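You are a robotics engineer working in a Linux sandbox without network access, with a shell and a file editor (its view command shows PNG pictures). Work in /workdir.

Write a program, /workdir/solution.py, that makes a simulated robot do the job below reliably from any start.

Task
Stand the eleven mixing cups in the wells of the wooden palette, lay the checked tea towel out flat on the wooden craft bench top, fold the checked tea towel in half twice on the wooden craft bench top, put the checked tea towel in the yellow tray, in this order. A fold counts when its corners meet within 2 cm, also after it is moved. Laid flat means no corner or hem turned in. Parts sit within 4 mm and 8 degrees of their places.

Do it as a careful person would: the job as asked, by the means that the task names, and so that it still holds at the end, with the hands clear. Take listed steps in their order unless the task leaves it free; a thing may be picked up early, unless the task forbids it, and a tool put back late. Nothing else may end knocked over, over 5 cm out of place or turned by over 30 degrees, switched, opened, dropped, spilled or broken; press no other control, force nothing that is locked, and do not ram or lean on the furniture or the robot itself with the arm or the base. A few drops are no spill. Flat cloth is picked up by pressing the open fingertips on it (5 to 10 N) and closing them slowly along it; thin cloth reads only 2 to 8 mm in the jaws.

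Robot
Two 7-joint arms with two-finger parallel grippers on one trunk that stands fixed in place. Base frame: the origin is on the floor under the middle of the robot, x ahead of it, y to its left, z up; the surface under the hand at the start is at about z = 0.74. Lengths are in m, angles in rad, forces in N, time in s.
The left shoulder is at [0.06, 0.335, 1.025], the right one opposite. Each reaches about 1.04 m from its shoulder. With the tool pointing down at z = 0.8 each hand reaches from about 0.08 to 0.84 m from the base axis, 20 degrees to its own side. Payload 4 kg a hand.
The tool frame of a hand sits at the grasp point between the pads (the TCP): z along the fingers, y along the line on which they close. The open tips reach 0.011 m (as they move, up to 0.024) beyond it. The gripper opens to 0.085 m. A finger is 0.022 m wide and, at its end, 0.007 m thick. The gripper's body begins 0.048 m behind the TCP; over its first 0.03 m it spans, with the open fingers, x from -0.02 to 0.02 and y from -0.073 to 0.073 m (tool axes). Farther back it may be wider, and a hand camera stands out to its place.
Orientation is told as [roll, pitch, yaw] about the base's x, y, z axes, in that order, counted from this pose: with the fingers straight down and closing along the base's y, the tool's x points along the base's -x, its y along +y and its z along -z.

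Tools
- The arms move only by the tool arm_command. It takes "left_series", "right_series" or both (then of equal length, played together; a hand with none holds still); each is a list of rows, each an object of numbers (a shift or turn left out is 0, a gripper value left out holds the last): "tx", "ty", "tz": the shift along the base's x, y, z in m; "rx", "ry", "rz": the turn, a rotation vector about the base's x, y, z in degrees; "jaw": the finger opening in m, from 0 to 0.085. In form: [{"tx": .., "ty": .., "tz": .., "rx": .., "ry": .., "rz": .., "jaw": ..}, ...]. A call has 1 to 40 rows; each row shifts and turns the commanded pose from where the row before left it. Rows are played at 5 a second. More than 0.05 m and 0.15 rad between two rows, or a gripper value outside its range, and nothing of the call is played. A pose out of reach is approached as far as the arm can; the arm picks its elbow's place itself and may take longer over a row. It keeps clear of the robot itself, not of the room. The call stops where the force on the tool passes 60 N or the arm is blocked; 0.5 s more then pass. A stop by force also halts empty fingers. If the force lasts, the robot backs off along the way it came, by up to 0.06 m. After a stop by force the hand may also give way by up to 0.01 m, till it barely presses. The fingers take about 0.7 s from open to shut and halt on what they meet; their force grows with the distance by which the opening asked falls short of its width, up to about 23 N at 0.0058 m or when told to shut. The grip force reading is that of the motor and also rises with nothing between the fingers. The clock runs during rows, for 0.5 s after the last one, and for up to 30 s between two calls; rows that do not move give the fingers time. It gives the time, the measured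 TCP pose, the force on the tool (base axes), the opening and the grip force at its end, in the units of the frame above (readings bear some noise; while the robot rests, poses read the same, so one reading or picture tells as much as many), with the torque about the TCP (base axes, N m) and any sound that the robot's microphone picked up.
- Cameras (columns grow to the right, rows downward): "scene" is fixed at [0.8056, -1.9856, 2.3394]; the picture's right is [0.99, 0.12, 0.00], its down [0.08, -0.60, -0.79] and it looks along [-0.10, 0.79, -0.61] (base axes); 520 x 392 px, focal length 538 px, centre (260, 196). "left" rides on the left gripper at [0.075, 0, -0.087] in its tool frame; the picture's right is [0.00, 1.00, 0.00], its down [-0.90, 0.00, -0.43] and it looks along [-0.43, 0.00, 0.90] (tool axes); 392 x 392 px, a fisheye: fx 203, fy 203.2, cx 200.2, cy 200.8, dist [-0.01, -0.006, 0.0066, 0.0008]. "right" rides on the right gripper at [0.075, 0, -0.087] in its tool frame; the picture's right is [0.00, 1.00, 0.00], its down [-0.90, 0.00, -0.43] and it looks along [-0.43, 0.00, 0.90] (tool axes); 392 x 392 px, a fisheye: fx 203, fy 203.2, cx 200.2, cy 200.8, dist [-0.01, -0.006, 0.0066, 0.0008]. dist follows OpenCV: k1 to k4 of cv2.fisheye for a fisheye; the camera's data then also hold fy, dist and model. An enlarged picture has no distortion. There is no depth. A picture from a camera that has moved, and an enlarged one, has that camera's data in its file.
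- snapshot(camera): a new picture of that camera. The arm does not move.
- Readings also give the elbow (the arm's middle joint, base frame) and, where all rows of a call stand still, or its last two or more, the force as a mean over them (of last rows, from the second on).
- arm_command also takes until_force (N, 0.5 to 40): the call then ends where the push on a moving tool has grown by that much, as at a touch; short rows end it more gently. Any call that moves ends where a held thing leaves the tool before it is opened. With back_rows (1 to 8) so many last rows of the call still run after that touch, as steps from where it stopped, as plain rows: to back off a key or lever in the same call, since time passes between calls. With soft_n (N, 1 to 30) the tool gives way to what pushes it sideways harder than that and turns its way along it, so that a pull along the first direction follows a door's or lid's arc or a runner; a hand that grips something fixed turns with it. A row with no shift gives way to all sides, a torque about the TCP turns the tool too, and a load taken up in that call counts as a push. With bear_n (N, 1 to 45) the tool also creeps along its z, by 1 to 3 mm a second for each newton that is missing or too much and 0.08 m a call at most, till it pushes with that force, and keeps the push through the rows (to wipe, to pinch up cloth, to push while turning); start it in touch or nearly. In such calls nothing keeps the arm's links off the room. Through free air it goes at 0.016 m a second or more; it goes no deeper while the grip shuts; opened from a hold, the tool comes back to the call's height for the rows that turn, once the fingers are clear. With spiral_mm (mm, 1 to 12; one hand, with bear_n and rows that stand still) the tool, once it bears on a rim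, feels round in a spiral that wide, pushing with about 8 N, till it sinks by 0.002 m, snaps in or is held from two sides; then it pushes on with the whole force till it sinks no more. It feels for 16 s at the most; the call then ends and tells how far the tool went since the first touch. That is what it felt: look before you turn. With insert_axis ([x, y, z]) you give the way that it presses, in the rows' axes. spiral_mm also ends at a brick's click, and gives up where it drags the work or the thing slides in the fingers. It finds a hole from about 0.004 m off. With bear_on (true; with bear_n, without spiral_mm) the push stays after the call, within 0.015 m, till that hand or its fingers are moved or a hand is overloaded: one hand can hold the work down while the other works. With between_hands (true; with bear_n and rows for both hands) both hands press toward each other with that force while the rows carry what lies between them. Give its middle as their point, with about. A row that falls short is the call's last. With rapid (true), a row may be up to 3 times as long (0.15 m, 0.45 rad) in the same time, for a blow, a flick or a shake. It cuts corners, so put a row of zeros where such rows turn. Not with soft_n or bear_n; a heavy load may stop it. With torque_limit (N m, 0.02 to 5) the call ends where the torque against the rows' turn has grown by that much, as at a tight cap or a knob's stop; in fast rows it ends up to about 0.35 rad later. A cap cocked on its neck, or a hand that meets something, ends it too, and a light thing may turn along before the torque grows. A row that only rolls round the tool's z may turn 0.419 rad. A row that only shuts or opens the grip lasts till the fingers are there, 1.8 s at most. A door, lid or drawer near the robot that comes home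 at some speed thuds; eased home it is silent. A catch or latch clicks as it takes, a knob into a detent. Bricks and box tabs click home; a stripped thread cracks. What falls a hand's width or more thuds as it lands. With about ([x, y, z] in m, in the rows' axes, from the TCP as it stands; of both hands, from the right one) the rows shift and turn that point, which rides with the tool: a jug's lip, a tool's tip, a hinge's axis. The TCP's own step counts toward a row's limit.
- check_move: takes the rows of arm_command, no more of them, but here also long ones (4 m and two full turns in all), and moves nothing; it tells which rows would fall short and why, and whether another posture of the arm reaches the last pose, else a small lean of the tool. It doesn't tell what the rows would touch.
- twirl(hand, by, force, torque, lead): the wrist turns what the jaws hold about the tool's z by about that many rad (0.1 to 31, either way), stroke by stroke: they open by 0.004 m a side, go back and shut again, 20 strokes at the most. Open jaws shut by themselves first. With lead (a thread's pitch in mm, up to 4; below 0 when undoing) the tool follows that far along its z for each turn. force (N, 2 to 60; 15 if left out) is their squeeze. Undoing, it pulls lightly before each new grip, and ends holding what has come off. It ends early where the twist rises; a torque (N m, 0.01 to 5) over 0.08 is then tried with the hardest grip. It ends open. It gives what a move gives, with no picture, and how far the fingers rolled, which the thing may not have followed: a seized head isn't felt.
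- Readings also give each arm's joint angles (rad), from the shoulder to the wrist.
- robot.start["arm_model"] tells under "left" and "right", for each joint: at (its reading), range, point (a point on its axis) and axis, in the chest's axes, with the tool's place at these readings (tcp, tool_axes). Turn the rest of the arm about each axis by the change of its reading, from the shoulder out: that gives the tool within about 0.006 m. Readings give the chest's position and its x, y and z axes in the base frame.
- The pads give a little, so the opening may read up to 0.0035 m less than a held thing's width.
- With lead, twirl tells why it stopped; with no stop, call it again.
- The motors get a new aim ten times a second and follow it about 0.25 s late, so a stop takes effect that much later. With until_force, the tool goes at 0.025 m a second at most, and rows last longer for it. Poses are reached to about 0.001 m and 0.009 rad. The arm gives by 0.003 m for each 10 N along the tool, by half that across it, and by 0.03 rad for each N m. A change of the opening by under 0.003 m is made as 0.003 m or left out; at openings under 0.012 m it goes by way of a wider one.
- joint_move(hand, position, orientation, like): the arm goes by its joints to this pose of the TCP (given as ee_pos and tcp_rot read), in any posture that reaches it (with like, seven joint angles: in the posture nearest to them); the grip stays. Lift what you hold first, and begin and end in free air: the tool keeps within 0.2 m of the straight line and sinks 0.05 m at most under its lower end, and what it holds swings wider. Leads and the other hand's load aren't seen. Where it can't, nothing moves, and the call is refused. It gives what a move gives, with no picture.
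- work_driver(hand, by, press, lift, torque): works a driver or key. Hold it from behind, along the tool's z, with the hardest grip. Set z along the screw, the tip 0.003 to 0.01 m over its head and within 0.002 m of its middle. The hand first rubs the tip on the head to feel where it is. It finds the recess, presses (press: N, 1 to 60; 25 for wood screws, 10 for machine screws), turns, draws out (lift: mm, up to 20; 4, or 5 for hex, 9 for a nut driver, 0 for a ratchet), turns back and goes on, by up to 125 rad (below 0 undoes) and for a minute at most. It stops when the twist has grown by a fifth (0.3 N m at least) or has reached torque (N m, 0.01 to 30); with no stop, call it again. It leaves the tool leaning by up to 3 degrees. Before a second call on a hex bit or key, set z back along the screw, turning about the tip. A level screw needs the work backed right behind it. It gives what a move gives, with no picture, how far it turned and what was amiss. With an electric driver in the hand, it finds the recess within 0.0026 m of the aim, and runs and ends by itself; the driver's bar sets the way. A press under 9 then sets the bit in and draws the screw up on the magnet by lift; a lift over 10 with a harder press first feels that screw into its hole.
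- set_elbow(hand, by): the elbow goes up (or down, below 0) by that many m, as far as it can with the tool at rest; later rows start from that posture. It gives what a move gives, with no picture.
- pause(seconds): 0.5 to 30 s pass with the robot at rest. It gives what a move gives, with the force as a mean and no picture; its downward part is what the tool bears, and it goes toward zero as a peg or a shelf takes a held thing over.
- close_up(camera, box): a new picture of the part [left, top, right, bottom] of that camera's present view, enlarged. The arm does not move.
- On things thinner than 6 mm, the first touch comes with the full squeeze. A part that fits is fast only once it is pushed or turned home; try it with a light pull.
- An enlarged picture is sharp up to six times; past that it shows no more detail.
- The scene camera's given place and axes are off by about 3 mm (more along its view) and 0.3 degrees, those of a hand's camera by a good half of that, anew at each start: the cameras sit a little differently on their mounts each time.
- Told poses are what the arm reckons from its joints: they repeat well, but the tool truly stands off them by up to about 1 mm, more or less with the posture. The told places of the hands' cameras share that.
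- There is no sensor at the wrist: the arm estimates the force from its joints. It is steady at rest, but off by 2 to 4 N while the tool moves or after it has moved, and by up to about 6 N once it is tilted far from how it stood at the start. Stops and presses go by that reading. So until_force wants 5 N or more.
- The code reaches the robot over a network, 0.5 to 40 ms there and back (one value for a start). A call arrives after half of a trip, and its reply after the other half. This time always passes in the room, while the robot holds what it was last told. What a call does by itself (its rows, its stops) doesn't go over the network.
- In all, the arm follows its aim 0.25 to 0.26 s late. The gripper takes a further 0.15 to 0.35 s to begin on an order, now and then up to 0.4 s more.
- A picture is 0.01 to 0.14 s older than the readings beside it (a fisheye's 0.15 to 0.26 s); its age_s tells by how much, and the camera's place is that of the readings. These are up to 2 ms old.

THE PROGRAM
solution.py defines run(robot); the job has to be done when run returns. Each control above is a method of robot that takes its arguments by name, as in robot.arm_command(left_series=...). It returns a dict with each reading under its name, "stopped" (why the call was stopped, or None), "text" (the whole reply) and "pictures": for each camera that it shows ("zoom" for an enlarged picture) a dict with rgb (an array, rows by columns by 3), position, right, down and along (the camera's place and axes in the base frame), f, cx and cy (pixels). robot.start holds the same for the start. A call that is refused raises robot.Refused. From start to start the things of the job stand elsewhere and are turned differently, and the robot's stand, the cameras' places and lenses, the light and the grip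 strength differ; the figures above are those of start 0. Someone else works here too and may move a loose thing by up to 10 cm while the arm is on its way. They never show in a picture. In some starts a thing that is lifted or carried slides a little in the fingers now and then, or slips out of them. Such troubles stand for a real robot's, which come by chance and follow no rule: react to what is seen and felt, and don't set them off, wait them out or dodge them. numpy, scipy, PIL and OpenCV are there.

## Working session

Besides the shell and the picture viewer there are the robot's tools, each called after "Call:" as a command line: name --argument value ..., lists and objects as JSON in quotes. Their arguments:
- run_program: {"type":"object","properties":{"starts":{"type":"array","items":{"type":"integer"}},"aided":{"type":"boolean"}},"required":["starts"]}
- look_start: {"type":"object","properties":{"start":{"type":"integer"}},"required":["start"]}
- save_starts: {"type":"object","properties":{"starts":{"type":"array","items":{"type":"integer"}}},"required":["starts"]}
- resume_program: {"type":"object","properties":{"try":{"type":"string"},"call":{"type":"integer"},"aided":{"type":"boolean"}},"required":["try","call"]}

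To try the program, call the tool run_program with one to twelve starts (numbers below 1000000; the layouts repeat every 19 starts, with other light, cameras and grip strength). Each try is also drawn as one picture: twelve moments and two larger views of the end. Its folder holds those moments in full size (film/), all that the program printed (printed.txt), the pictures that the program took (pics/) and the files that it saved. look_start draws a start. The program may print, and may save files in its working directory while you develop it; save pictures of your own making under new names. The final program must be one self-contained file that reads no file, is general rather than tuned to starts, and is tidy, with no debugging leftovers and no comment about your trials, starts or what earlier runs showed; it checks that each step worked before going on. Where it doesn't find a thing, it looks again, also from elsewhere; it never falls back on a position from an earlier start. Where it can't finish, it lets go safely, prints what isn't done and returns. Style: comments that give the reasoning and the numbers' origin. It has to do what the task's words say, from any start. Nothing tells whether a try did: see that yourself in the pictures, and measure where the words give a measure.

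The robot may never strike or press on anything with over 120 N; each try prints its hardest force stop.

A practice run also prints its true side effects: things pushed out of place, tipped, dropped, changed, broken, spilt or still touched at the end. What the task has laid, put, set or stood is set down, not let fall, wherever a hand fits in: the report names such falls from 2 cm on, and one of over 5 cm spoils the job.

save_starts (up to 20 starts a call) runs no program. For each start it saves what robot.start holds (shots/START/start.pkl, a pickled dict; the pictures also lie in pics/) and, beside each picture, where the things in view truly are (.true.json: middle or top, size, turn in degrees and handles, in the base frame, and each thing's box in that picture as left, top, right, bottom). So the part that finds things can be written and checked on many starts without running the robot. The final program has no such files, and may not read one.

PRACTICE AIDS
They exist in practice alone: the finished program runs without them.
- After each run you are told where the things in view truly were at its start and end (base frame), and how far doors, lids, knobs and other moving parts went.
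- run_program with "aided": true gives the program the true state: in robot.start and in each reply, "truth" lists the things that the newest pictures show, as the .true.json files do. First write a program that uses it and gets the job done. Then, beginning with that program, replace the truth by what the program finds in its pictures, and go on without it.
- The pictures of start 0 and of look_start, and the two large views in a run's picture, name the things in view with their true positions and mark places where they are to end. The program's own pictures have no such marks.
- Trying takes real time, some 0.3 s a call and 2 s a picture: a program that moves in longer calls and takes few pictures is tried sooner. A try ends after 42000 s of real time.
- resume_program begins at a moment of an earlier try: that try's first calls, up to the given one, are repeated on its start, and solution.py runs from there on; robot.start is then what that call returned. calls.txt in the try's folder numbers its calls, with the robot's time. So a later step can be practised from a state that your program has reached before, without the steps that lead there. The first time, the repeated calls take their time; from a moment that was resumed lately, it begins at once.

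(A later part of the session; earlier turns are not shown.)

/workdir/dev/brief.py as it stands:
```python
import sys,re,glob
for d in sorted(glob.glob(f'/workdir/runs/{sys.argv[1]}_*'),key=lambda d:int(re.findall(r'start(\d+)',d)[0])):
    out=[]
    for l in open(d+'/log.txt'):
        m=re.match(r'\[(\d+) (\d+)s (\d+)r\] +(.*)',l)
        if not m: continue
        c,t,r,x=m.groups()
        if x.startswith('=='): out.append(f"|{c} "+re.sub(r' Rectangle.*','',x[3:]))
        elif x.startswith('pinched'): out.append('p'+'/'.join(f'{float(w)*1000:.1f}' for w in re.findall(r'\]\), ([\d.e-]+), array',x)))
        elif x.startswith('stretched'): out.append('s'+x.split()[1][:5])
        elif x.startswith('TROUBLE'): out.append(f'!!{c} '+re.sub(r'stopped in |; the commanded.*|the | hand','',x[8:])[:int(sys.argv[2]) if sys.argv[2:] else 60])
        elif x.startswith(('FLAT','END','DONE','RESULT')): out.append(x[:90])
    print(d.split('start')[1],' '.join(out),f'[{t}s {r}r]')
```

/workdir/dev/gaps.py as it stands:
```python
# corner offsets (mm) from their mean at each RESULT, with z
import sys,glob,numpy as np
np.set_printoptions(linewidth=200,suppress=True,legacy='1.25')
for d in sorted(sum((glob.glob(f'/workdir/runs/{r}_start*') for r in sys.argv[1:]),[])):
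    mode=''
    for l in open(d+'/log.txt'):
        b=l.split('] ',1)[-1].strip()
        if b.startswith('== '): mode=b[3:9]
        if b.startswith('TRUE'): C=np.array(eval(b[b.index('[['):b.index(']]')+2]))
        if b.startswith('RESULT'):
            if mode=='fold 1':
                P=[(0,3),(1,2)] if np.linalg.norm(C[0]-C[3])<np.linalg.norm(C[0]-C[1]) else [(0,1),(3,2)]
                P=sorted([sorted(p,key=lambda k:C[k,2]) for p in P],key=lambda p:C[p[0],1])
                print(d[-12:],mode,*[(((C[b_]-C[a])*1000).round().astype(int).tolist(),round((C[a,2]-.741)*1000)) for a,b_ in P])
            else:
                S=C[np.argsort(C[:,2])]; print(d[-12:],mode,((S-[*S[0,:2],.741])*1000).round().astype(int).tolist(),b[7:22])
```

```bash
cd /workdir; python3 dev/brief.py 027 40 | sed 's/\[(0.04, 0.049), (0.04, 0.049)\]//g; s/share [0-9.]* //g'; python3 dev/gaps.py 027 | uniq
```

```text
588 |259 unravel 0 p4.0 p2.5 s0.259 |291 unravel 0 p2.2 p4.3 s0.305 |324 by hem 0.245 -1 [(0.04, 0.049), (0.055, 0.0)] p2.5/4.0 s0.378 |340 unravel 0 p6.1 p4.0 s0.357 END budget [540s 4523r]
609 |43 unravel 0 p0.0 !!48 right holds no cloth |57 unravel 1 p2.3 p2.0 s0.379 |90 by hem 0.306 -1  p6.6/2.3 |106 smooth 8.0 [ 0.1472 -0.0247] |119 by hem 0.316 1  p2.7/2.7 |135 smooth 8.0 [-0.0852 -0.0051] FLAT |147 fold 1 89.5284 p3.1/2.0 RESULT [2. 5.] body [4. 5.] box [7. 8.] |166 fold 2 [-0.0048  0.0025] p3.1/4.3 RESULT [ 2. 12. 44.] body [21.  1.] box [33.  5.] !!188 corners of a fold do not meet |199 unravel 0 p4.3 |214 short 3 |225 unravel 0 p3.9 |241 short 3 END budget [392s 4574r]
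610 |43 unravel 0 p5.6 p6.0 s0.322 |76 by hem 0.297 -1 [(0.055, 0.0), (0.04, 0.049)] p2.3/4.0 s0.322 |92 unravel 0 p2.0 p2.3 s0.420 |125 by hem 0.292 -1 [(0.055, 0.0), (0.04, 0.049)] p5.6/3.2 s0.309 |142 smooth 7.5 [0.0794 0.    ] |155 smooth 7.5 [0.06 0.  ] |168 by hem 0.311 -1  p6.4/8.5 |184 smooth 7.5 [0.0754 0.    ] |197 smooth 8.0 [-0.06   -0.0092] |210 by hem 0.317 -1  p6.8/5.6 |226 smooth 7.5 [0.0837 0.    ] |239 smooth 8.0 [-0.06   -0.0012] |252 by hem 0.297 1  p6.4/2.3 END budget [394s 4278r]
612 |43 unravel 0 p0.0 !!48 right holds no cloth |57 unravel 1 p2.4 p4.0 s0.313 |90 by hem 0.295 -1 [(0.055, 0.0), (0.04, 0.049)] p5.9/2.4 s0.309 |107 smooth 8.0 [0.06   0.0012] FLAT |119 fold 1 -90.0 p4.0/2.0 RESULT [3. 4.] body [4. 5.] box [7. 7.] |138 fold 2 [-0.0037 -0.0011] p9.9/4.4 RESULT [ 4. 13. 26.] body [2. 7.] box [ 6. 14.] RESULT [ 4. 13. 26.] body [2. 7.] box [ 5. 15.] |182 carry RESULT [ 6. 12. 26.] body [-0.  3.] box [3. 9.] RESULT [ 7. 12. 26.] body [-0.  3.] box [4. 9.] DONE [330s 3503r]
613 |43 unravel 0 p3.6 p2.3 s0.324 |76 unravel 0 p3.2 p2.3 s0.441 |111 unravel 0 p3.6 p2.3 s0.459 |146 unravel 0 p3.6 p2.3 s0.449 |178 unravel 0 p4.4 p4.4 s0.440 END budget [367s 4675r]
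614 |43 unravel 0 p8.4 p4.0 s0.385 |77 by hem 0.284 -1  p2.4/3.3 |93 smooth 8.0 [ 0.06   -0.0121] FLAT |105 fold 1 -89.6834 p2.0/2.0 RESULT [ 8. 11.] body [2. 4.] box [ 4. 11.] |124 fold 2 [-0.0031  0.0059] p4.0/4.4 RESULT [ 5.  6. 10.] body [3. 1.] box [7. 4.] RESULT [ 5.  6. 10.] body [2. 1.] box [7. 4.] |168 carry RESULT [ 5.  5. 15.] body [-2. -6.] box [-0. -2.] RESULT [ 4.  5. 15.] body [-2. -6.] box [-0. -2.] DONE [304s 3243r]
616 |43 unravel 0 p6.1 p6.5 s0.250 |75 unravel 0 p5.7 !!81 row 2 (right): held thing left tool |90 unravel 1 p6.1 p2.3 s0.407 |123 by hem 0.265 -1  p4.9/5.3 |139 smooth 8.0 [ 0.1279 -0.0144] |154 smooth 8.0 [ 0.06   -0.0015] |167 smooth 8.0 [-0.0585 -0.0035] FLAT |179 fold 1 -89.2428 p4.2/1.9 RESULT [ 2. 15.] body [4. 5.] box [6. 7.] |199 fold 2 [-0.0042  0.002 ] p9.5/6.5 RESULT [ 6.  9. 24.] body [10.  7.] box [14. 18.] !!221 corners of a fold do not meet END budget [354s 4294r]
617 |43 unravel 0 p2.0 p6.5 s0.374 |76 by hem 0.307 -1 [(0.055, 0.0), (0.04, 0.049)] p3.2/2.7 s0.319 |93 smooth 6.0 [0.1328 0.0186] |106 by hem 0.289 -1 [(0.055, 0.0), (0.04, 0.049)] p6.7/3.2 s0.307 |123 smooth 8.0 [ 0.0954 -0.0283] |136 by hem 0.319 1  p3.2/2.7 |152 smooth 8.0 [-0.0627 -0.0028] |165 smooth 8.0 [-0.06    0.0051] |178 smooth 8.0 [ 0.0525 -0.0007] FLAT |190 fold 1 -90.0 p2.0/2.0 RESULT [5. 7.] body [4. 3.] box [6. 8.] |209 fold 2 [-0.0046 -0.0013] p4.7/4.0 RESULT [ 4.  6. 30.] body [8. 2.] box [17.  9.] !!230 corners of a fold do not meet |241 unravel 0 p3.2 p4.0 s0.339 END budget [414s 4400r]
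619 |43 unravel 0 p2.1 p4.4 s0.330 |76 by hem 0.299 -1  p5.5/3.7 |92 smooth 8.0 [ 0.0784 -0.0099] |105 smooth 8.0 [ 0.06   -0.0019] |118 smooth 8.0 [-0.0584 -0.0055] FLAT |130 fold 1 -89.5626 p3.9/4.4 RESULT [4. 4.] body [5. 6.] box [7. 9.] |149 fold 2 [-0.0048  0.0036] p55.2/52.4 RESULT [4. 5.] body [52. 84.] box [61. 87.] !!174 corners of a fold do not meet |185 unravel 0 p4.4 p6.9 s0.258 |218 by hem 0.21 -1 [(0.055, 0.0), (0.04, 0.049)] p5.3/2.3 s0.236 |234 unravel 0 p3.2 p2.8 s0.448 END budget [432s 4745r]
624 |43 unravel 0 p1.6 !!51 row 12 (right): held thing left tool |60 unravel 1 p6.2 p5.5 s0.285 |94 by hem 0.289 -1 [(0.055, 0.0), (0.04, 0.049)] p5.9/2.3 s0.302 |110 unravel 0 p5.5 p5.1 s0.403 |143 by hem 0.309 -1 [(0.055, 0.0), (0.04, 0.049)] p5.5/2.7 s0.354 |160 smooth 8.0 [0.0871 0.0377] FLAT |172 fold 1 -89.3658 p3.5/3.1 RESULT [12. 23.] body [4. 5.] box [ 6. 12.] |191 fold 2 [-0.0041 -0.0062] p9.7/3.9 RESULT [13. 18. 43.] body [8. 4.] box [12. 12.] RESULT [13. 18. 43.] body [8. 4.] box [12. 12.] |235 carry RESULT [17. 24. 35.] body [9. 4.] box [14. 16.] RESULT [17. 24. 35.] body [9. 4.] box [15. 17.] !!279 corners of a fold do not meet END budget [468s 5239r]
626 |40 unravel 0 p25.1 p7.6 s0.488 |75 unravel 0 p4.6 |90 short 4 |101 unravel 0 p1.5 !!109 row 15 (right): held thing left tool |118 unravel 1 p4.6 p8.7 s0.416 |152 by hem 0.21 -1  p3.4/1.9 |168 smooth 6.0 [ 0.0856 -0.0482] |181 by hem 0.321 1  p4.6/4.6 |197 smooth 8.0 [-0.062  -0.0023] FLAT |209 fold 1 -89.1385 p4.2/4.6 RESULT [ 9. 20.] body [2. 4.] box [ 5. 12.] |228 fold 2 [-0.0045  0.0039] p58.9/68.8 RESULT [ 9. 20.] body [49. 93.] box [ 53. 101.] !!252 corners of a fold do not meet END budget [398s 4302r]
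633 |43 unravel 0 p2.7 p2.7 s0.394 |80 by hem 0.257 -1  p4.4/3.6 |96 smooth 8.0 [ 0.0894 -0.0091] |109 smooth 8.0 [0.06 0.  ] |122 by hem 0.317 1  p4.8/2.7 |138 smooth 8.0 [-0.0733  0.021 ] |166 by hem 0.324 -1  p4.1/3.2 |182 smooth 8.0 [ 0.0825 -0.0025] FLAT |194 fold 1 -89.0122 p2.4/2.0 RESULT [3. 4.] body [6. 6.] box [8. 8.] |213 fold 2 [-0.0049  0.0014] p4.8/5.3 RESULT [ 3.  5. 13.] body [6. 4.] box [8. 8.] RESULT [ 3.  5. 13.] body [6. 4.] box [8. 7.] |257 carry RESULT [ 4.  8. 17.] body [3. 1.] box [4. 5.] RESULT [ 5.  8. 17.] body [4. 1.] box [5. 6.] DONE [414s 4359r]
027_start609 fold 1 ([4, 2, 2], 0) ([0, -1, 2], 1)
027_start609 fold 2 [[0, 0, 0], [4, -11, 0], [13, -42, 0], [2, -10, 1]] [ 2. 12. 44.] s
027_start612 fold 1 ([3, -2, 2], 0) ([-1, 2, 2], 0)
027_start612 fold 2 [[0, 0, 0], [15, -17, 2], [8, -11, 2], [18, -18, 5]] [ 4. 13. 26.] s
027_start612 carry [[0, 0, 4], [10, -17, 6], [5, -11, 6], [14, -21, 9]] [ 6. 12. 26.] s
027_start612 carry [[0, 0, 4], [5, -19, 6], [2, -12, 6], [8, -24, 9]] [ 7. 12. 26.] s
027_start614 fold 1 ([-3, 11, 1], 0) ([1, -8, 0], 0)
027_start614 fold 2 [[0, 0, 0], [6, -6, 0], [0, -7, 2], [4, -9, 3]] [ 5.  6. 10.] s
027_start614 carry [[0, 0, 5], [5, -1, 5], [1, -4, 7], [7, -13, 7]] [ 5.  5. 15.] s
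027_start614 carry [[0, 0, 5], [4, -1, 6], [1, -4, 7], [8, -12, 7]] [ 4.  5. 15.] s
027_start616 fold 1 ([11, 10, 2], 0) ([-1, 1, 2], 0)
027_start616 fold 2 [[0, 0, 0], [3, -8, 0], [-20, -14, 0], [2, -4, 4]] [ 6.  9. 24.] s
027_start617 fold 1 ([-5, -2, 0], 0) ([-7, -2, 0], 0)
027_start617 fold 2 [[0, 0, 0], [-28, 10, 2], [-24, 5, 3], [-27, 7, 4]] [ 4.  6. 30.] s
027_start619 fold 1 ([2, 3, 2], 0) ([0, -3, 2], 0)
027_start619 fold 2 [[0, 0, 0], [-9, -280, 0], [1, -4, 2], [-7, -277, 2]] [4. 5.] share 0
027_start624 fold 1 ([-3, -6, 10], 0) ([2, -20, 11], 0)
027_start624 fold 2 [[0, 0, 0], [-12, -41, 0], [-2, -33, 2], [-6, -31, 14]] [13. 18. 43.] s
027_start624 carry [[0, 0, 4], [8, -30, 4], [24, -25, 6], [19, -15, 19]] [17. 24. 35.] s
027_start624 carry [[0, 0, 4], [11, -29, 4], [27, -22, 6], [20, -13, 19]] [17. 24. 35.] s
027_start626 fold 1 ([-16, 11, 3], 0) ([0, -9, 0], 0)
027_start626 fold 2 [[0, 0, 0], [2, -9, 0], [55, -297, 0], [38, -287, 3]] [ 9. 20.] share
027_start633 fold 1 ([0, 4, 2], 0) ([-2, 1, 2], 0)
027_start633 fold 2 [[0, 0, 0], [3, -9, 0], [0, -13, 1], [1, -11, 3]] [ 3.  5. 13.] s
027_start633 carry [[0, 0, 4], [4, -9, 4], [3, -17, 4], [2, -11, 7]] [ 4.  8. 17.] s
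027_start633 carry [[0, 0, 4], [5, -9, 4], [4, -17, 4], [3, -10, 8]] [ 5.  8. 17.] s
```

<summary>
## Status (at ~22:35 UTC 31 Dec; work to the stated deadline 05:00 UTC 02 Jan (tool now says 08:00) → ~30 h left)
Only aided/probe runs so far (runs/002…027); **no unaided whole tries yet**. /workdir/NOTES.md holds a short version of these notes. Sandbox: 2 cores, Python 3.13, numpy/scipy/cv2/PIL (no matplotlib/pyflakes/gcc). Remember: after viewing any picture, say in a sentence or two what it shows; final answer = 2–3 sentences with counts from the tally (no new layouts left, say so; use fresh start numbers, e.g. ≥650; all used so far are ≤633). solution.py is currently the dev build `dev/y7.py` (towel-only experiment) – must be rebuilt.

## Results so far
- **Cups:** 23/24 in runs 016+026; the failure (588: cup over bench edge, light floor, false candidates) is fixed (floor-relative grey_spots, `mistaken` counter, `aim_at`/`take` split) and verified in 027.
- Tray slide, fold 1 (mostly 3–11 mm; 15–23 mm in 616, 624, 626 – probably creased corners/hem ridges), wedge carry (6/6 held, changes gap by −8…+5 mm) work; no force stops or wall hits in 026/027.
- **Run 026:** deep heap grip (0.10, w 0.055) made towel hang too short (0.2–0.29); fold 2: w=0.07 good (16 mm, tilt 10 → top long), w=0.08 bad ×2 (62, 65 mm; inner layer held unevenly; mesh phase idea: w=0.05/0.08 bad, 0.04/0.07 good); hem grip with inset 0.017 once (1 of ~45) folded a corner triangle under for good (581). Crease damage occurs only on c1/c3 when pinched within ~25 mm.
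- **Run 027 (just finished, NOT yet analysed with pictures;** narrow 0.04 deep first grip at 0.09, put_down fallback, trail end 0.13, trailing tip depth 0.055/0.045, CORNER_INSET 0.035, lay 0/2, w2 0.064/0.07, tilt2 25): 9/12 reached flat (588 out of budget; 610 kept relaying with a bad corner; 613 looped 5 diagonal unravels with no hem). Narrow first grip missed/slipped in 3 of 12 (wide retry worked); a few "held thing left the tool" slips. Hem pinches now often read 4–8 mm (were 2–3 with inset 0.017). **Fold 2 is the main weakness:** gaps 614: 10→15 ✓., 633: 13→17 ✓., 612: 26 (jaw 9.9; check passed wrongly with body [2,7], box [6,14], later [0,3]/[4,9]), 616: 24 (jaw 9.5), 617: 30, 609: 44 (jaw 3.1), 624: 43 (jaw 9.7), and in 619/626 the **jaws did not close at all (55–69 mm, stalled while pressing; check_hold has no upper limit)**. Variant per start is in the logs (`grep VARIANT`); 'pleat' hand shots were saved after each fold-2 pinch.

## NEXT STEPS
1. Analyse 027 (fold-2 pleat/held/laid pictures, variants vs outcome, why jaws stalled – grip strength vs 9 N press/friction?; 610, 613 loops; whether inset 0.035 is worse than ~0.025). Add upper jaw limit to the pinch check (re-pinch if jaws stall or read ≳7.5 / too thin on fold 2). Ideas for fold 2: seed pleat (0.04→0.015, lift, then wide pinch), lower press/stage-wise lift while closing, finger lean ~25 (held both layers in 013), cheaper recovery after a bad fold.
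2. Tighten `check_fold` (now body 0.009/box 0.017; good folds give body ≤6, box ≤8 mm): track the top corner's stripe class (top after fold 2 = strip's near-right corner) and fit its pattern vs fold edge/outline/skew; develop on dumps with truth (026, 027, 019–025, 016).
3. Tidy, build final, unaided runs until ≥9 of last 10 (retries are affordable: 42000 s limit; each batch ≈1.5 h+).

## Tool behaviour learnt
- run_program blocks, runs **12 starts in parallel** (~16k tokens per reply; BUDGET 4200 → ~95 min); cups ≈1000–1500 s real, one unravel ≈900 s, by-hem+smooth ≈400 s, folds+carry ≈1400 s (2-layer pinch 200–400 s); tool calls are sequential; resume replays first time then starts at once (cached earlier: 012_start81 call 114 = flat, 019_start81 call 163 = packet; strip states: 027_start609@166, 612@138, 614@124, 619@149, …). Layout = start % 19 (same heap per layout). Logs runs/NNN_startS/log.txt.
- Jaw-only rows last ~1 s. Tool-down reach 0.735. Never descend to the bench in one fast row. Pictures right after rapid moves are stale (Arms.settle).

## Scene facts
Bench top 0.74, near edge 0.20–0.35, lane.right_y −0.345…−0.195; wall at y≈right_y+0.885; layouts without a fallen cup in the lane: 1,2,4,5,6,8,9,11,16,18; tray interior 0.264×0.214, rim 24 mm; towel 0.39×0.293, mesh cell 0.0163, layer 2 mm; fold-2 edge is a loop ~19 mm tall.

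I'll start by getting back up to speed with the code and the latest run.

```bash
cd /workdir && wc -l src/* && ls dev runs | head -150
```

```text
   76 src/p0_head.py
  239 src/p1_arms.py
  158 src/p2_views.py
  139 src/p3_bench.py
  188 src/p4_cups_seen.py
  262 src/p5_cups_job.py
  205 src/p6_towel_seen.py
  373 src/p7_towel_hands.py
  288 src/p8_towel_job.py
   92 src/p9_run.py
 2020 total
dev:
after_flat.py
boards.py
brief.py
build.py
cfg.sh
corners.py
creases.py
e1.py
e2.py
e3.py
ed.py
flow.py
gaps.py
hang1.py
hooks.py
kin.py
last.sh
mock.py
mont.py
pick.sh
sol.py
summ.py
t_corner.py
t_cup.py
t_deep.py
t_elbow.py
t_pat.py
t_ridge.py
t_spots.py
t_sv.py
vis.py
x1.py
x2.py
x3.py
x4.py
x_base.py
y1.py
y2.py
y3.py
y4.py
y5.py
y6.py
y7.py
z1.py
z2.py

runs:
002_start0
003_start0
004_start17
004_start2
004_start3
004_start5
005_start14
005_start16
005_start18
005_start2
005_start5
005_start9
006_start18
007_start0
007_start13
007_start18
007_start8
008_start1
008_start13
008_start18
008_start20
008_start25
008_start26
008_start32
008_start35
008_start40
008_start43
008_start6
008_start8
009_start0
009_start1
009_start10
009_start11
009_start2
009_start3
009_start4
009_start5
009_start6
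009_start7
009_start8
009_start9
010_start0
010_start1
010_start10
010_start11
010_start12
010_start2
010_start3
010_start4
010_start5
010_start7
010_start8
010_start9
011_start6
012_start101
012_start123
012_start144
012_start165
012_start185
012_start205
012_start21
012_start225
012_start245
012_start39
012_start61
012_start81
013_start81
014_start81
015_start81
016_start311
016_start331
016_start346
016_start372
016_start392
016_start412
016_start432
016_start452
016_start472
016_start492
016_start512
016_start513
017_start0
017_start19
017_start38
017_start57
018_start452
019_start81
020_start81
021_start81
022_start81
023_start81
024_start81
025_start81
026_start570
026_start572
026_start573
026_start574
026_start576
026_start578
026_start580
026_start581
026_start583
```

```bash
cd /workdir && cat src/p7*
```

```text
# ----------------------------------------------------------------------------------------
# Handling the towel
# ----------------------------------------------------------------------------------------

PINCH_FORCE = 9       # the upper end of the 5 to 10 N that flat cloth wants
PLEAT_OPENING = 0.04  # a narrower pinch raises too little cloth, a wider one bunches it
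CORNER_INSET = 0.035  # a corner pinched within 2.5 cm of its point may stay creased for good
LEAST_SPAN = 0.21     # at 0.185 m the two cameras touch
LEAST_CLEARANCE = 0.015
HEM_FLAP = 0.049      # from the hem to the inner finger; the outer one is just on the cloth


@dataclass
class Lane:
    """The free strip of bench between the board and the tray."""
    edge_x: float
    right_y: float
    tray: Rectangle

    @property
    def left_y(self):
        return self.tray.corners[:, 1].min()

    @property
    def middle(self):
        return np.array([self.place(TOWEL_LENGTH)[0], (self.right_y + self.left_y) / 2])

    def place(self, depth):
        """Where the flat towel's centre belongs if it measures `depth` along x: clear of the
        bench's edge and the robot, within reach of upright hands, and next to the board."""
        spare = (TOWEL_LENGTH - depth) / 4
        return np.array([max(self.edge_x + 0.025, 0.36) + spare + depth / 2,
                         self.right_y + 0.04 + TOWEL_LENGTH / 2])

    def has_room(self, point):
        """Whether a finger can come down here, on the bench or in the tray."""
        in_lane = self.right_y + 0.01 < point[1] < self.left_y + 0.1 and point[0] > self.edge_x + 0.008
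        from_tray = self.tray.outside(point)
        return from_tray < -0.018 or (in_lane and from_tray > 0.015)


@dataclass
class Grip:
    """Where a hand pinches up a pleat."""
    hand: str
    point: np.ndarray
    along: np.ndarray   # the pleat's direction; the cloth hangs straight if it faces the other hand
    inward: np.ndarray  # from the hem into the cloth; zero where there is no hem to go by
    opening: float
    flap: float = 0.0   # the cloth between the hem and the inner finger
    heading: float = None  # if the hand is to keep it; else it turns to face the other hand
    lean: int = 0       # towards the heading, as far as the reach allows
    top: float = 0.0    # how high the cloth may be piled there
    travel: tuple = (0.0, 0.0)  # how far it is to slide, for which it needs reach too

    @classmethod
    def on_hem(cls, hand, hem_point, along, cloth_point, opening, flap):
        """One finger behind the other as seen from the hem."""
        inward = np.sign(cross(along, cloth_point - hem_point)) * direction(bearing(along) + 90)
        return cls(hand, hem_point + (flap - opening / 2) * inward, along, inward, opening, flap)

    @classmethod
    def on_tip(cls, hand, tip, inward, depth=0.055, opening=0.055):
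        """Crosswise, this far in from a tip. Wide open, it takes hold of any number of layers."""
        return cls(hand, tip.point + depth * inward, inward, np.zeros(2), opening, top=0.1 * depth)

    @classmethod
    def on_corner(cls, hand, corner, inset):
        if not corner.real:
            return cls.on_tip(hand, corner, corner.inward, 0.05)
        along, across = corner.hems
        return cls.on_hem(hand, corner.point + inset * along, along, corner.point + across,
                          PLEAT_OPENING, HEM_FLAP)

    def fingers(self):
        """Where the two open tips come down."""
        out = (self.opening + FINGER_THICKNESS) / 2 * direction(bearing(self.along) + 90)
        return self.point + [out, -out]

    def headings(self):
        """The heading for pinching, and the one that turns the pleat to the other hand. The
        camera goes on the inner side unless the wrist's range of 175 degrees forbids it."""
        if self.heading is not None:
            return self.heading, self.heading
        for flip in (0, 180):
            facing = (flip - 90) * SIDE[self.hand]
            heading = wrap(bearing(self.along) + flip, facing)
            if abs(heading - azimuth(self.hand, self.point)) < 155:
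                break
        return heading, facing

    def pose(self, height):
        """With the open tips this high over the bench. Both tips must press alike, so the hand
        may lean only about the line on which they close."""
        heading = self.headings()[0]
        for lean in sorted(range(-30, 35, 5), key=lambda lean: abs(lean - self.lean)):
            z = BENCH_Z + height + FINGER_WIDTH / 2 * abs(direction(lean)[1])
            pose = tool_pose(at_height(self.point, z), heading, lean, offset=(0, 0, tip_length(self.opening)))
            if in_reach(self.hand, pose) and in_reach(self.hand, shifted(pose, *self.travel)):
                return pose
        raise Trouble(f"the {self.hand} hand cannot pinch at {np.round(self.point, 2)}")


class Ridge:
    """A pleat right across the towel, which both hands move as one piece and lay along a way."""

    def __init__(self, grips, way):
        self.grips, self.way = grips, way
        self.middle = (grips[0].point + grips[1].point) / 2
        # It turns square to the way; in doubt so that the left hand comes to the left.
        angle = wrap(bearing(grips[0].point - grips[1].point), 90)
        self.turn = wrap(bearing(way) + 90, 90 + 0.7 * (angle - 90), 180) - angle

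    def pose(self, grip, middle, height, tilt=0.0, turned=1.0):
        """At a station: the middle between the fingertips, their height, how far the crest is
        tilted forwards, and how much of the turn is made."""
        turn = Rotation.from_euler("z", turned * self.turn, degrees=True)
        roll = Rotation.from_rotvec(tilt * np.cross(UP, at_height(self.way, 0)), degrees=True)
        axes = (roll * turn).as_matrix() @ tool_axes(tool_pose(np.zeros(3), grip.heading, grip.lean))
        corner = FINGER_WIDTH / 2 * abs(axes[2, 0])
        tip = at_height(middle, BENCH_Z + height + corner) + turn.apply(at_height(grip.point - self.middle, 0))
        return pose_of(tip - axes @ SHUT_TIP, axes, grip.heading + turned * self.turn)

    def paths(self, stations):
        return {grip.hand: [self.pose(grip, *station) for station in stations] for grip in self.grips}

    def can_follow(self, stations):
        """The last joint ends at 175 degrees, and it must spin where the wrist is nearly straight."""
        for station in stations:
            poses = {grip.hand: self.pose(grip, *station) for grip in self.grips}
            bends, twists = np.transpose([wrist_angles(hand, pose) for hand, pose in poses.items()])
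            if bends.min() < 10 or np.abs(twists).max() > 155 or clearance(poses) < LEAST_CLEARANCE \
                    or not all(in_reach(hand, pose) for hand, pose in poses.items()):
                return False
        return True


class ClothHands:
    """What the hands can do with the towel."""

    def __init__(self, eyes, lane):
        self.eyes, self.arms, self.lane = eyes, eyes.arms, lane
        self.held = {}
        self.track = lane.middle[1]  # the y between the hands while they hold the towel spread
        self.drawn = None  # the way in which it was drawn out, if one hand put it down last

    def rest(self, hand):
        self.arms.move({hand: resting_pose(hand, -90 * SIDE[hand])}, rapid=True)

    def look(self, spot=None, height=0.43, z=CLOTH_Z):
        """A sharp top view of the whole towel, which is searched for if it is not at the spot.
        The right camera is the calibrated one, but only the left one gets over the tray."""
        lane = self.lane
        search = [lane.middle, lane.tray.centre, lane.middle - [0, 0.3], lane.middle + [0.2, 0]]
        spot = search.pop(0) if spot is None else spot
        for centred in (False, True):
            view = None
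            while view is None:
                hand = "left" if spot[1] > lane.left_y - 0.05 else "right"
                hand = OTHER[hand] if hand in self.held else hand
                poses = {hand: viewing_pose(hand, spot, height, -90 * SIDE[hand])}
                if not self.held:
                    poses[OTHER[hand]] = resting_pose(OTHER[hand], 90 * SIDE[hand])
                self.arms.move(poses, jaw=JAW_MAX, rapid=True)
                pictures = [self.eyes.snapshot(hand)]
                try:
                    view = TowelView(pictures, (lane.edge_x - 0.02, spot[1] - 0.4),
                                     (1.0, spot[1] + 0.4), lane.edge_x)
                except OutOfSight:
                    if self.held or not search:
                        raise
                    spot = search.pop(0)
            low, high = view.edge.min(axis=0) - 0.025, view.edge.max(axis=0) + 0.025
            if self.held or centred or not view.cut_off.any():
                break
            spot = (low + high + view.edge[view.cut_off].mean(axis=0)) / 3
        pictures += self.eyes.tiles(hand, low, high, z)
        view = TowelView(pictures, low, high, lane.edge_x, z)
        dev_towel(view, pictures, lane)  # DEV
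        return view

    def can_pinch(self, grips, onward=None):
        """Whether the hands can take these grips, and go on along paths."""
        try:
            paths = {grip.hand: [grip.pose(0.09), grip.pose(0.0)] for grip in grips}
        except Trouble:
            return False
        poses = {hand: self.arms.aim[hand] for hand in self.held}
        poses.update({hand: path[-1] for hand, path in paths.items()})
        if len(poses) == 2 and clearance(poses) < LEAST_CLEARANCE:
            return False
        for hand, path in (onward or {}).items():
            paths[hand] += path
        fingers = np.vstack([grip.fingers() for grip in grips])
        return all(map(self.lane.has_room, fingers)) and self.arms.can_move(paths)

    def approach(self, grips):
        self.arms.move({grip.hand: grip.pose(0.09) for grip in grips}, rapid=True,
                       jaw={grip.hand: grip.opening for grip in grips})
        self.arms.move({grip.hand: [grip.pose(grip.top + height) for height in (0.025, 0.012, 0.005)]
                        for grip in grips})

    def slide(self, grips, *shifts):
        """Press the open tips on the cloth and slide it: it clings to them better than to the
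        bench. Each of the shifts holds one vector for each grip, counted from its start."""
        self.approach(grips)
        hands = [grip.hand for grip in grips]
        self.arms.set_jaws(hands, *[grips[0].opening] * 3, bear_n=6)
        self.arms.move({hand: [shifted(self.arms.aim[hand], *shift) for shift in path]
                        for hand, *path in zip(hands, *shifts)}, step=0.015, bear_n=6)
        log('slid', [self.arms.force(h) for h in hands])  # DEV
        self.arms.shift(hands, z=0.08)

    def pinch(self, grips):
        """Press the open tips on the cloth and shut them slowly. The hand moves inward as
        they shut, so that the inner finger stands still and pins the towel where it lies."""
        arms = self.arms
        self.approach(grips)
        steps = round(max(grip.opening for grip in grips) / 0.005)
        pressing = 6 + round(max(grip.top for grip in grips) / 0.003)  # it creeps 3 mm a row
        series = {}
        for grip in grips:
            widths = np.linspace(grip.opening, 0, steps + 1)
            # Wide jaws lengthen faster than the hand gives way, so it draws back by most of that.
            # And a row without any shift would wait a second for the fingers.
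            back = np.maximum(0.7 * np.diff(tip_length(widths)) - 0.0002, 0) - 0.0001
            shifts = at_height(grip.inward, 0) * grip.opening / 2 / steps \
                - np.outer(back, tool_axes(arms.aim[grip.hand])[:, 2])
            closing = [dict(zip(ROW_KEYS, shift), jaw=width)
                       for width, shift in zip(widths[1:].tolist(), shifts.tolist())]
            series[f"{grip.hand}_series"] = [{"jaw": grip.opening}] * pressing + closing + [{"jaw": 0}] * 3
        arms.call("arm_command", **series, bear_n=PINCH_FORCE)
        for grip in grips:
            arms.resync(grip.hand)
            self.held[grip.hand] = grip
        log('pinched', [(g.hand, g.point, arms.opening(g.hand), arms.force(g.hand), arms.aim[g.hand][2]) for g in grips])  # DEV
        self.check_hold(0.0013)
        arms.shift([grip.hand for grip in grips], z=0.02, step=0.011)
        log('  lifted', [arms.opening(g.hand) for g in grips])  # DEV
        self.check_hold(0.0013)
        self.drawn = np.zeros(2)

    def check_hold(self, least=0.0005):
        """A full pleat keeps the jaws 1.5 mm or more apart; empty, they read 0."""
        for hand in self.held:
            if self.arms.opening(hand) < least:
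                raise Slipped(f"the {hand} hand holds no cloth")

    def let_go(self, hands):
        hands = list(hands)
        self.arms.set_jaws(hands, 0.055)
        for hand in hands:
            self.held.pop(hand, None)
        self.arms.shift(hands, z=0.08, step=0.025)

    def holding_pose(self, hand, xy, height):
        return reaching_pose(hand, at_height(xy, BENCH_Z + height), self.held[hand].headings()[1], SHUT_TIP)

    def side_by_side(self, span, *stations):
        """Paths of both hands, a span apart, through stations given as (x, height)."""
        return {hand: [self.holding_pose(hand, (x, self.track + SIDE[hand] * span / 2), height)
                       for x, height in stations] for hand in HANDS}

    def plan_ridge(self, ends, opening, way, stations):
        """How to hold a ridge at its two ends: with the hands as upright as they can be if they
        are to take it through the stations without touching each other."""
        for leans in sorted(itertools.product(range(0, 40, 10), repeat=2), key=np.linalg.norm):
            for order, flips in itertools.product((1, -1), itertools.product((1, -1), repeat=2)):
                grips = []
                for hand, point, lean, flip in zip(HANDS, ends[::order], leans, flips):
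                    along = flip * unit(np.mean(ends, axis=0) - point)
                    heading = wrap(bearing(along), azimuth(hand, point))
                    grips.append(Grip(hand, point, along, np.zeros(2), opening, heading=heading, lean=flip * lean))
                ridge = Ridge(grips, way)
                if ridge.can_follow([(ridge.middle, 0, 0, 0), *stations]) \
                        and self.can_pinch(grips, ridge.paths(stations)):
                    log('  ridge', [(g.hand, g.point, round(g.heading), g.lean) for g in grips])  # DEV
                    return ridge
        raise Trouble("the two hands find no room on the towel")

    def clamp(self, ridge, stations):
        """Take a fold by its faces. The stations lead from above it down to the bench in front
        of it, on till it lies between the fingers, and on while they shut."""
        arms, opening = self.arms, ridge.grips[0].opening
        arms.move(ridge.paths(stations[:1]), jaw=opening, rapid=True)
        arms.move(ridge.paths(stations[1:-2]), step=0.008)
        hand_shot(arms, 'left', 'in', (110, 150, 290, 330)); log_towel('in')  # DEV
        for station, width in zip(stations[-2:], (0.6 * opening, 0.2 * opening)):
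            arms.move(ridge.paths([station]), jaw=width)
        arms.set_jaws(HANDS, 0, 0)
        self.held = {grip.hand: grip for grip in ridge.grips}
        hand_shot(arms, 'left', 'shut', (110, 150, 290, 330)); log('clamped', [(arms.opening(h), arms.force(h)) for h in HANDS]); log_towel('shut')  # DEV
        self.check_hold(0.0013)

    def carry(self, ridge, stations):
        self.arms.move(ridge.paths(stations), step=0.02)
        log('  tips', [self.tip(h) for h in self.held], [self.arms.opening(h) for h in self.held]); log_towel('carried')  # DEV
        self.check_hold()

    def leave(self, ridge):
        """Open the jaws a little and draw them off forwards, so that the ridge tips over that way."""
        self.arms.set_jaws(HANDS, 0.03)
        self.held.clear()
        self.arms.move({hand: [shifted(self.arms.aim[hand], *ahead * ridge.way, up)
                               for ahead, up in ((0.04, 0.025), (0.06, 0.09))] for hand in HANDS}, step=0.015)

    def tip(self, hand):
        pose = self.arms.pose(hand)
        return pose[:3] + tool_axes(pose) @ SHUT_TIP

    def span(self):
        return np.linalg.norm(self.tip("left") - self.tip("right"))

    def diagonal(self, hand):
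        """The far and the near end of a hand's longest way across the lane."""
        side, y = SIDE[hand], self.lane.middle[1]
        return np.array([[0.74, y - 0.13 * side], [max(self.lane.edge_x + 0.03, 0.33), y + 0.22 * side]])

    def trail(self, hand):
        """Let the towel hang from one hand, so that a corner is lowest, and draw it across the
        lane on a shallow slope: friction rolls that corner out flat. Returns the way drawn."""
        start, end = self.diagonal(hand)
        clear = TOWEL_DIAGONAL + 0.01
        self.arms.move({hand: [self.holding_pose(hand, self.lane.middle, 0.3),
                               self.holding_pose(hand, start, clear)]})
        log_towel('hang')  # DEV
        self.arms.move({hand: [self.holding_pose(hand, start, clear - 0.06),
                               self.holding_pose(hand, (start + end) / 2, 0.28),
                               self.holding_pose(hand, end, 0.13)]}, step=0.035)
        self.check_hold()
        return start, end

    def put_down(self, hand):
        """Draw the towel out on the bench at its full length, and let go."""
        far, near = self.diagonal(hand)
        self.arms.move({hand: [self.holding_pose(hand, near, 0.34),
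                               self.holding_pose(hand, far + 0.1 * (near - far), 0.03)]})
        self.let_go([hand])
        self.drawn = unit(far - near)

    def hang(self, way, span):
        """Lift the towel clear with both hands, at the place from which it will be laid. The
        hands swing into line about their middle, so that they keep their distance."""
        middle = self.lane.middle[0]
        top = (middle - 0.24 if way > 0 else middle + 0.27, TOWEL_LENGTH)
        paths = self.side_by_side(span, (middle, 0.25), top)
        halfway = {hand: (self.arms.aim[hand] + paths[hand][0]) / 2 for hand in HANDS}
        apart = (halfway["left"] - halfway["right"])[:3]
        for hand in HANDS:
            paths[hand].insert(0, shifted(halfway[hand], *SIDE[hand] * (span * unit(apart) - apart) / 2))
        self.arms.move(paths)
        self.check_hold()

    def stretch(self, way):
        """Hang the towel and draw it taut; returns a span at which it is just slack again."""
        self.hang(way, max(self.span() - 0.015, LEAST_SPAN))
        more = (TOWEL_DIAGONAL - self.span()) / 2
        self.arms.move({hand: self.holding_pose(hand, self.tip(hand)[:2] + [0, SIDE[hand] * more], TOWEL_LENGTH)
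                        for hand in HANDS}, step=0.005, until_force=6)
        log('  stretched', self.span(), self.arms.force('left'), self.arms.force('right')); log_towel()  # DEV
        self.check_hold()
        return max(self.span() - 0.012, LEAST_SPAN)

    def lay(self, way, span, depth, end):
        """Lay down the towel, which hangs `depth` low, while the hands move to x = `end`: away
        from the robot (way 1) or towards it (way -1)."""
        start = self.tip("left")[0]
        var = dev_choice('lay')  # DEV
        last = [(end - way * 0.03, 0.025), (end, 0.009)] if var == 0 else [(end + way * 0.02, 0.028), (end + way * 0.01, 0.012), (end - way * 0.008, 0.004)]
        self.arms.move(self.side_by_side(span, (start, depth - 0.02), *last), step=0.03)
        log_towel('laid')  # DEV
        self.check_hold()
        self.let_go(HANDS)
```

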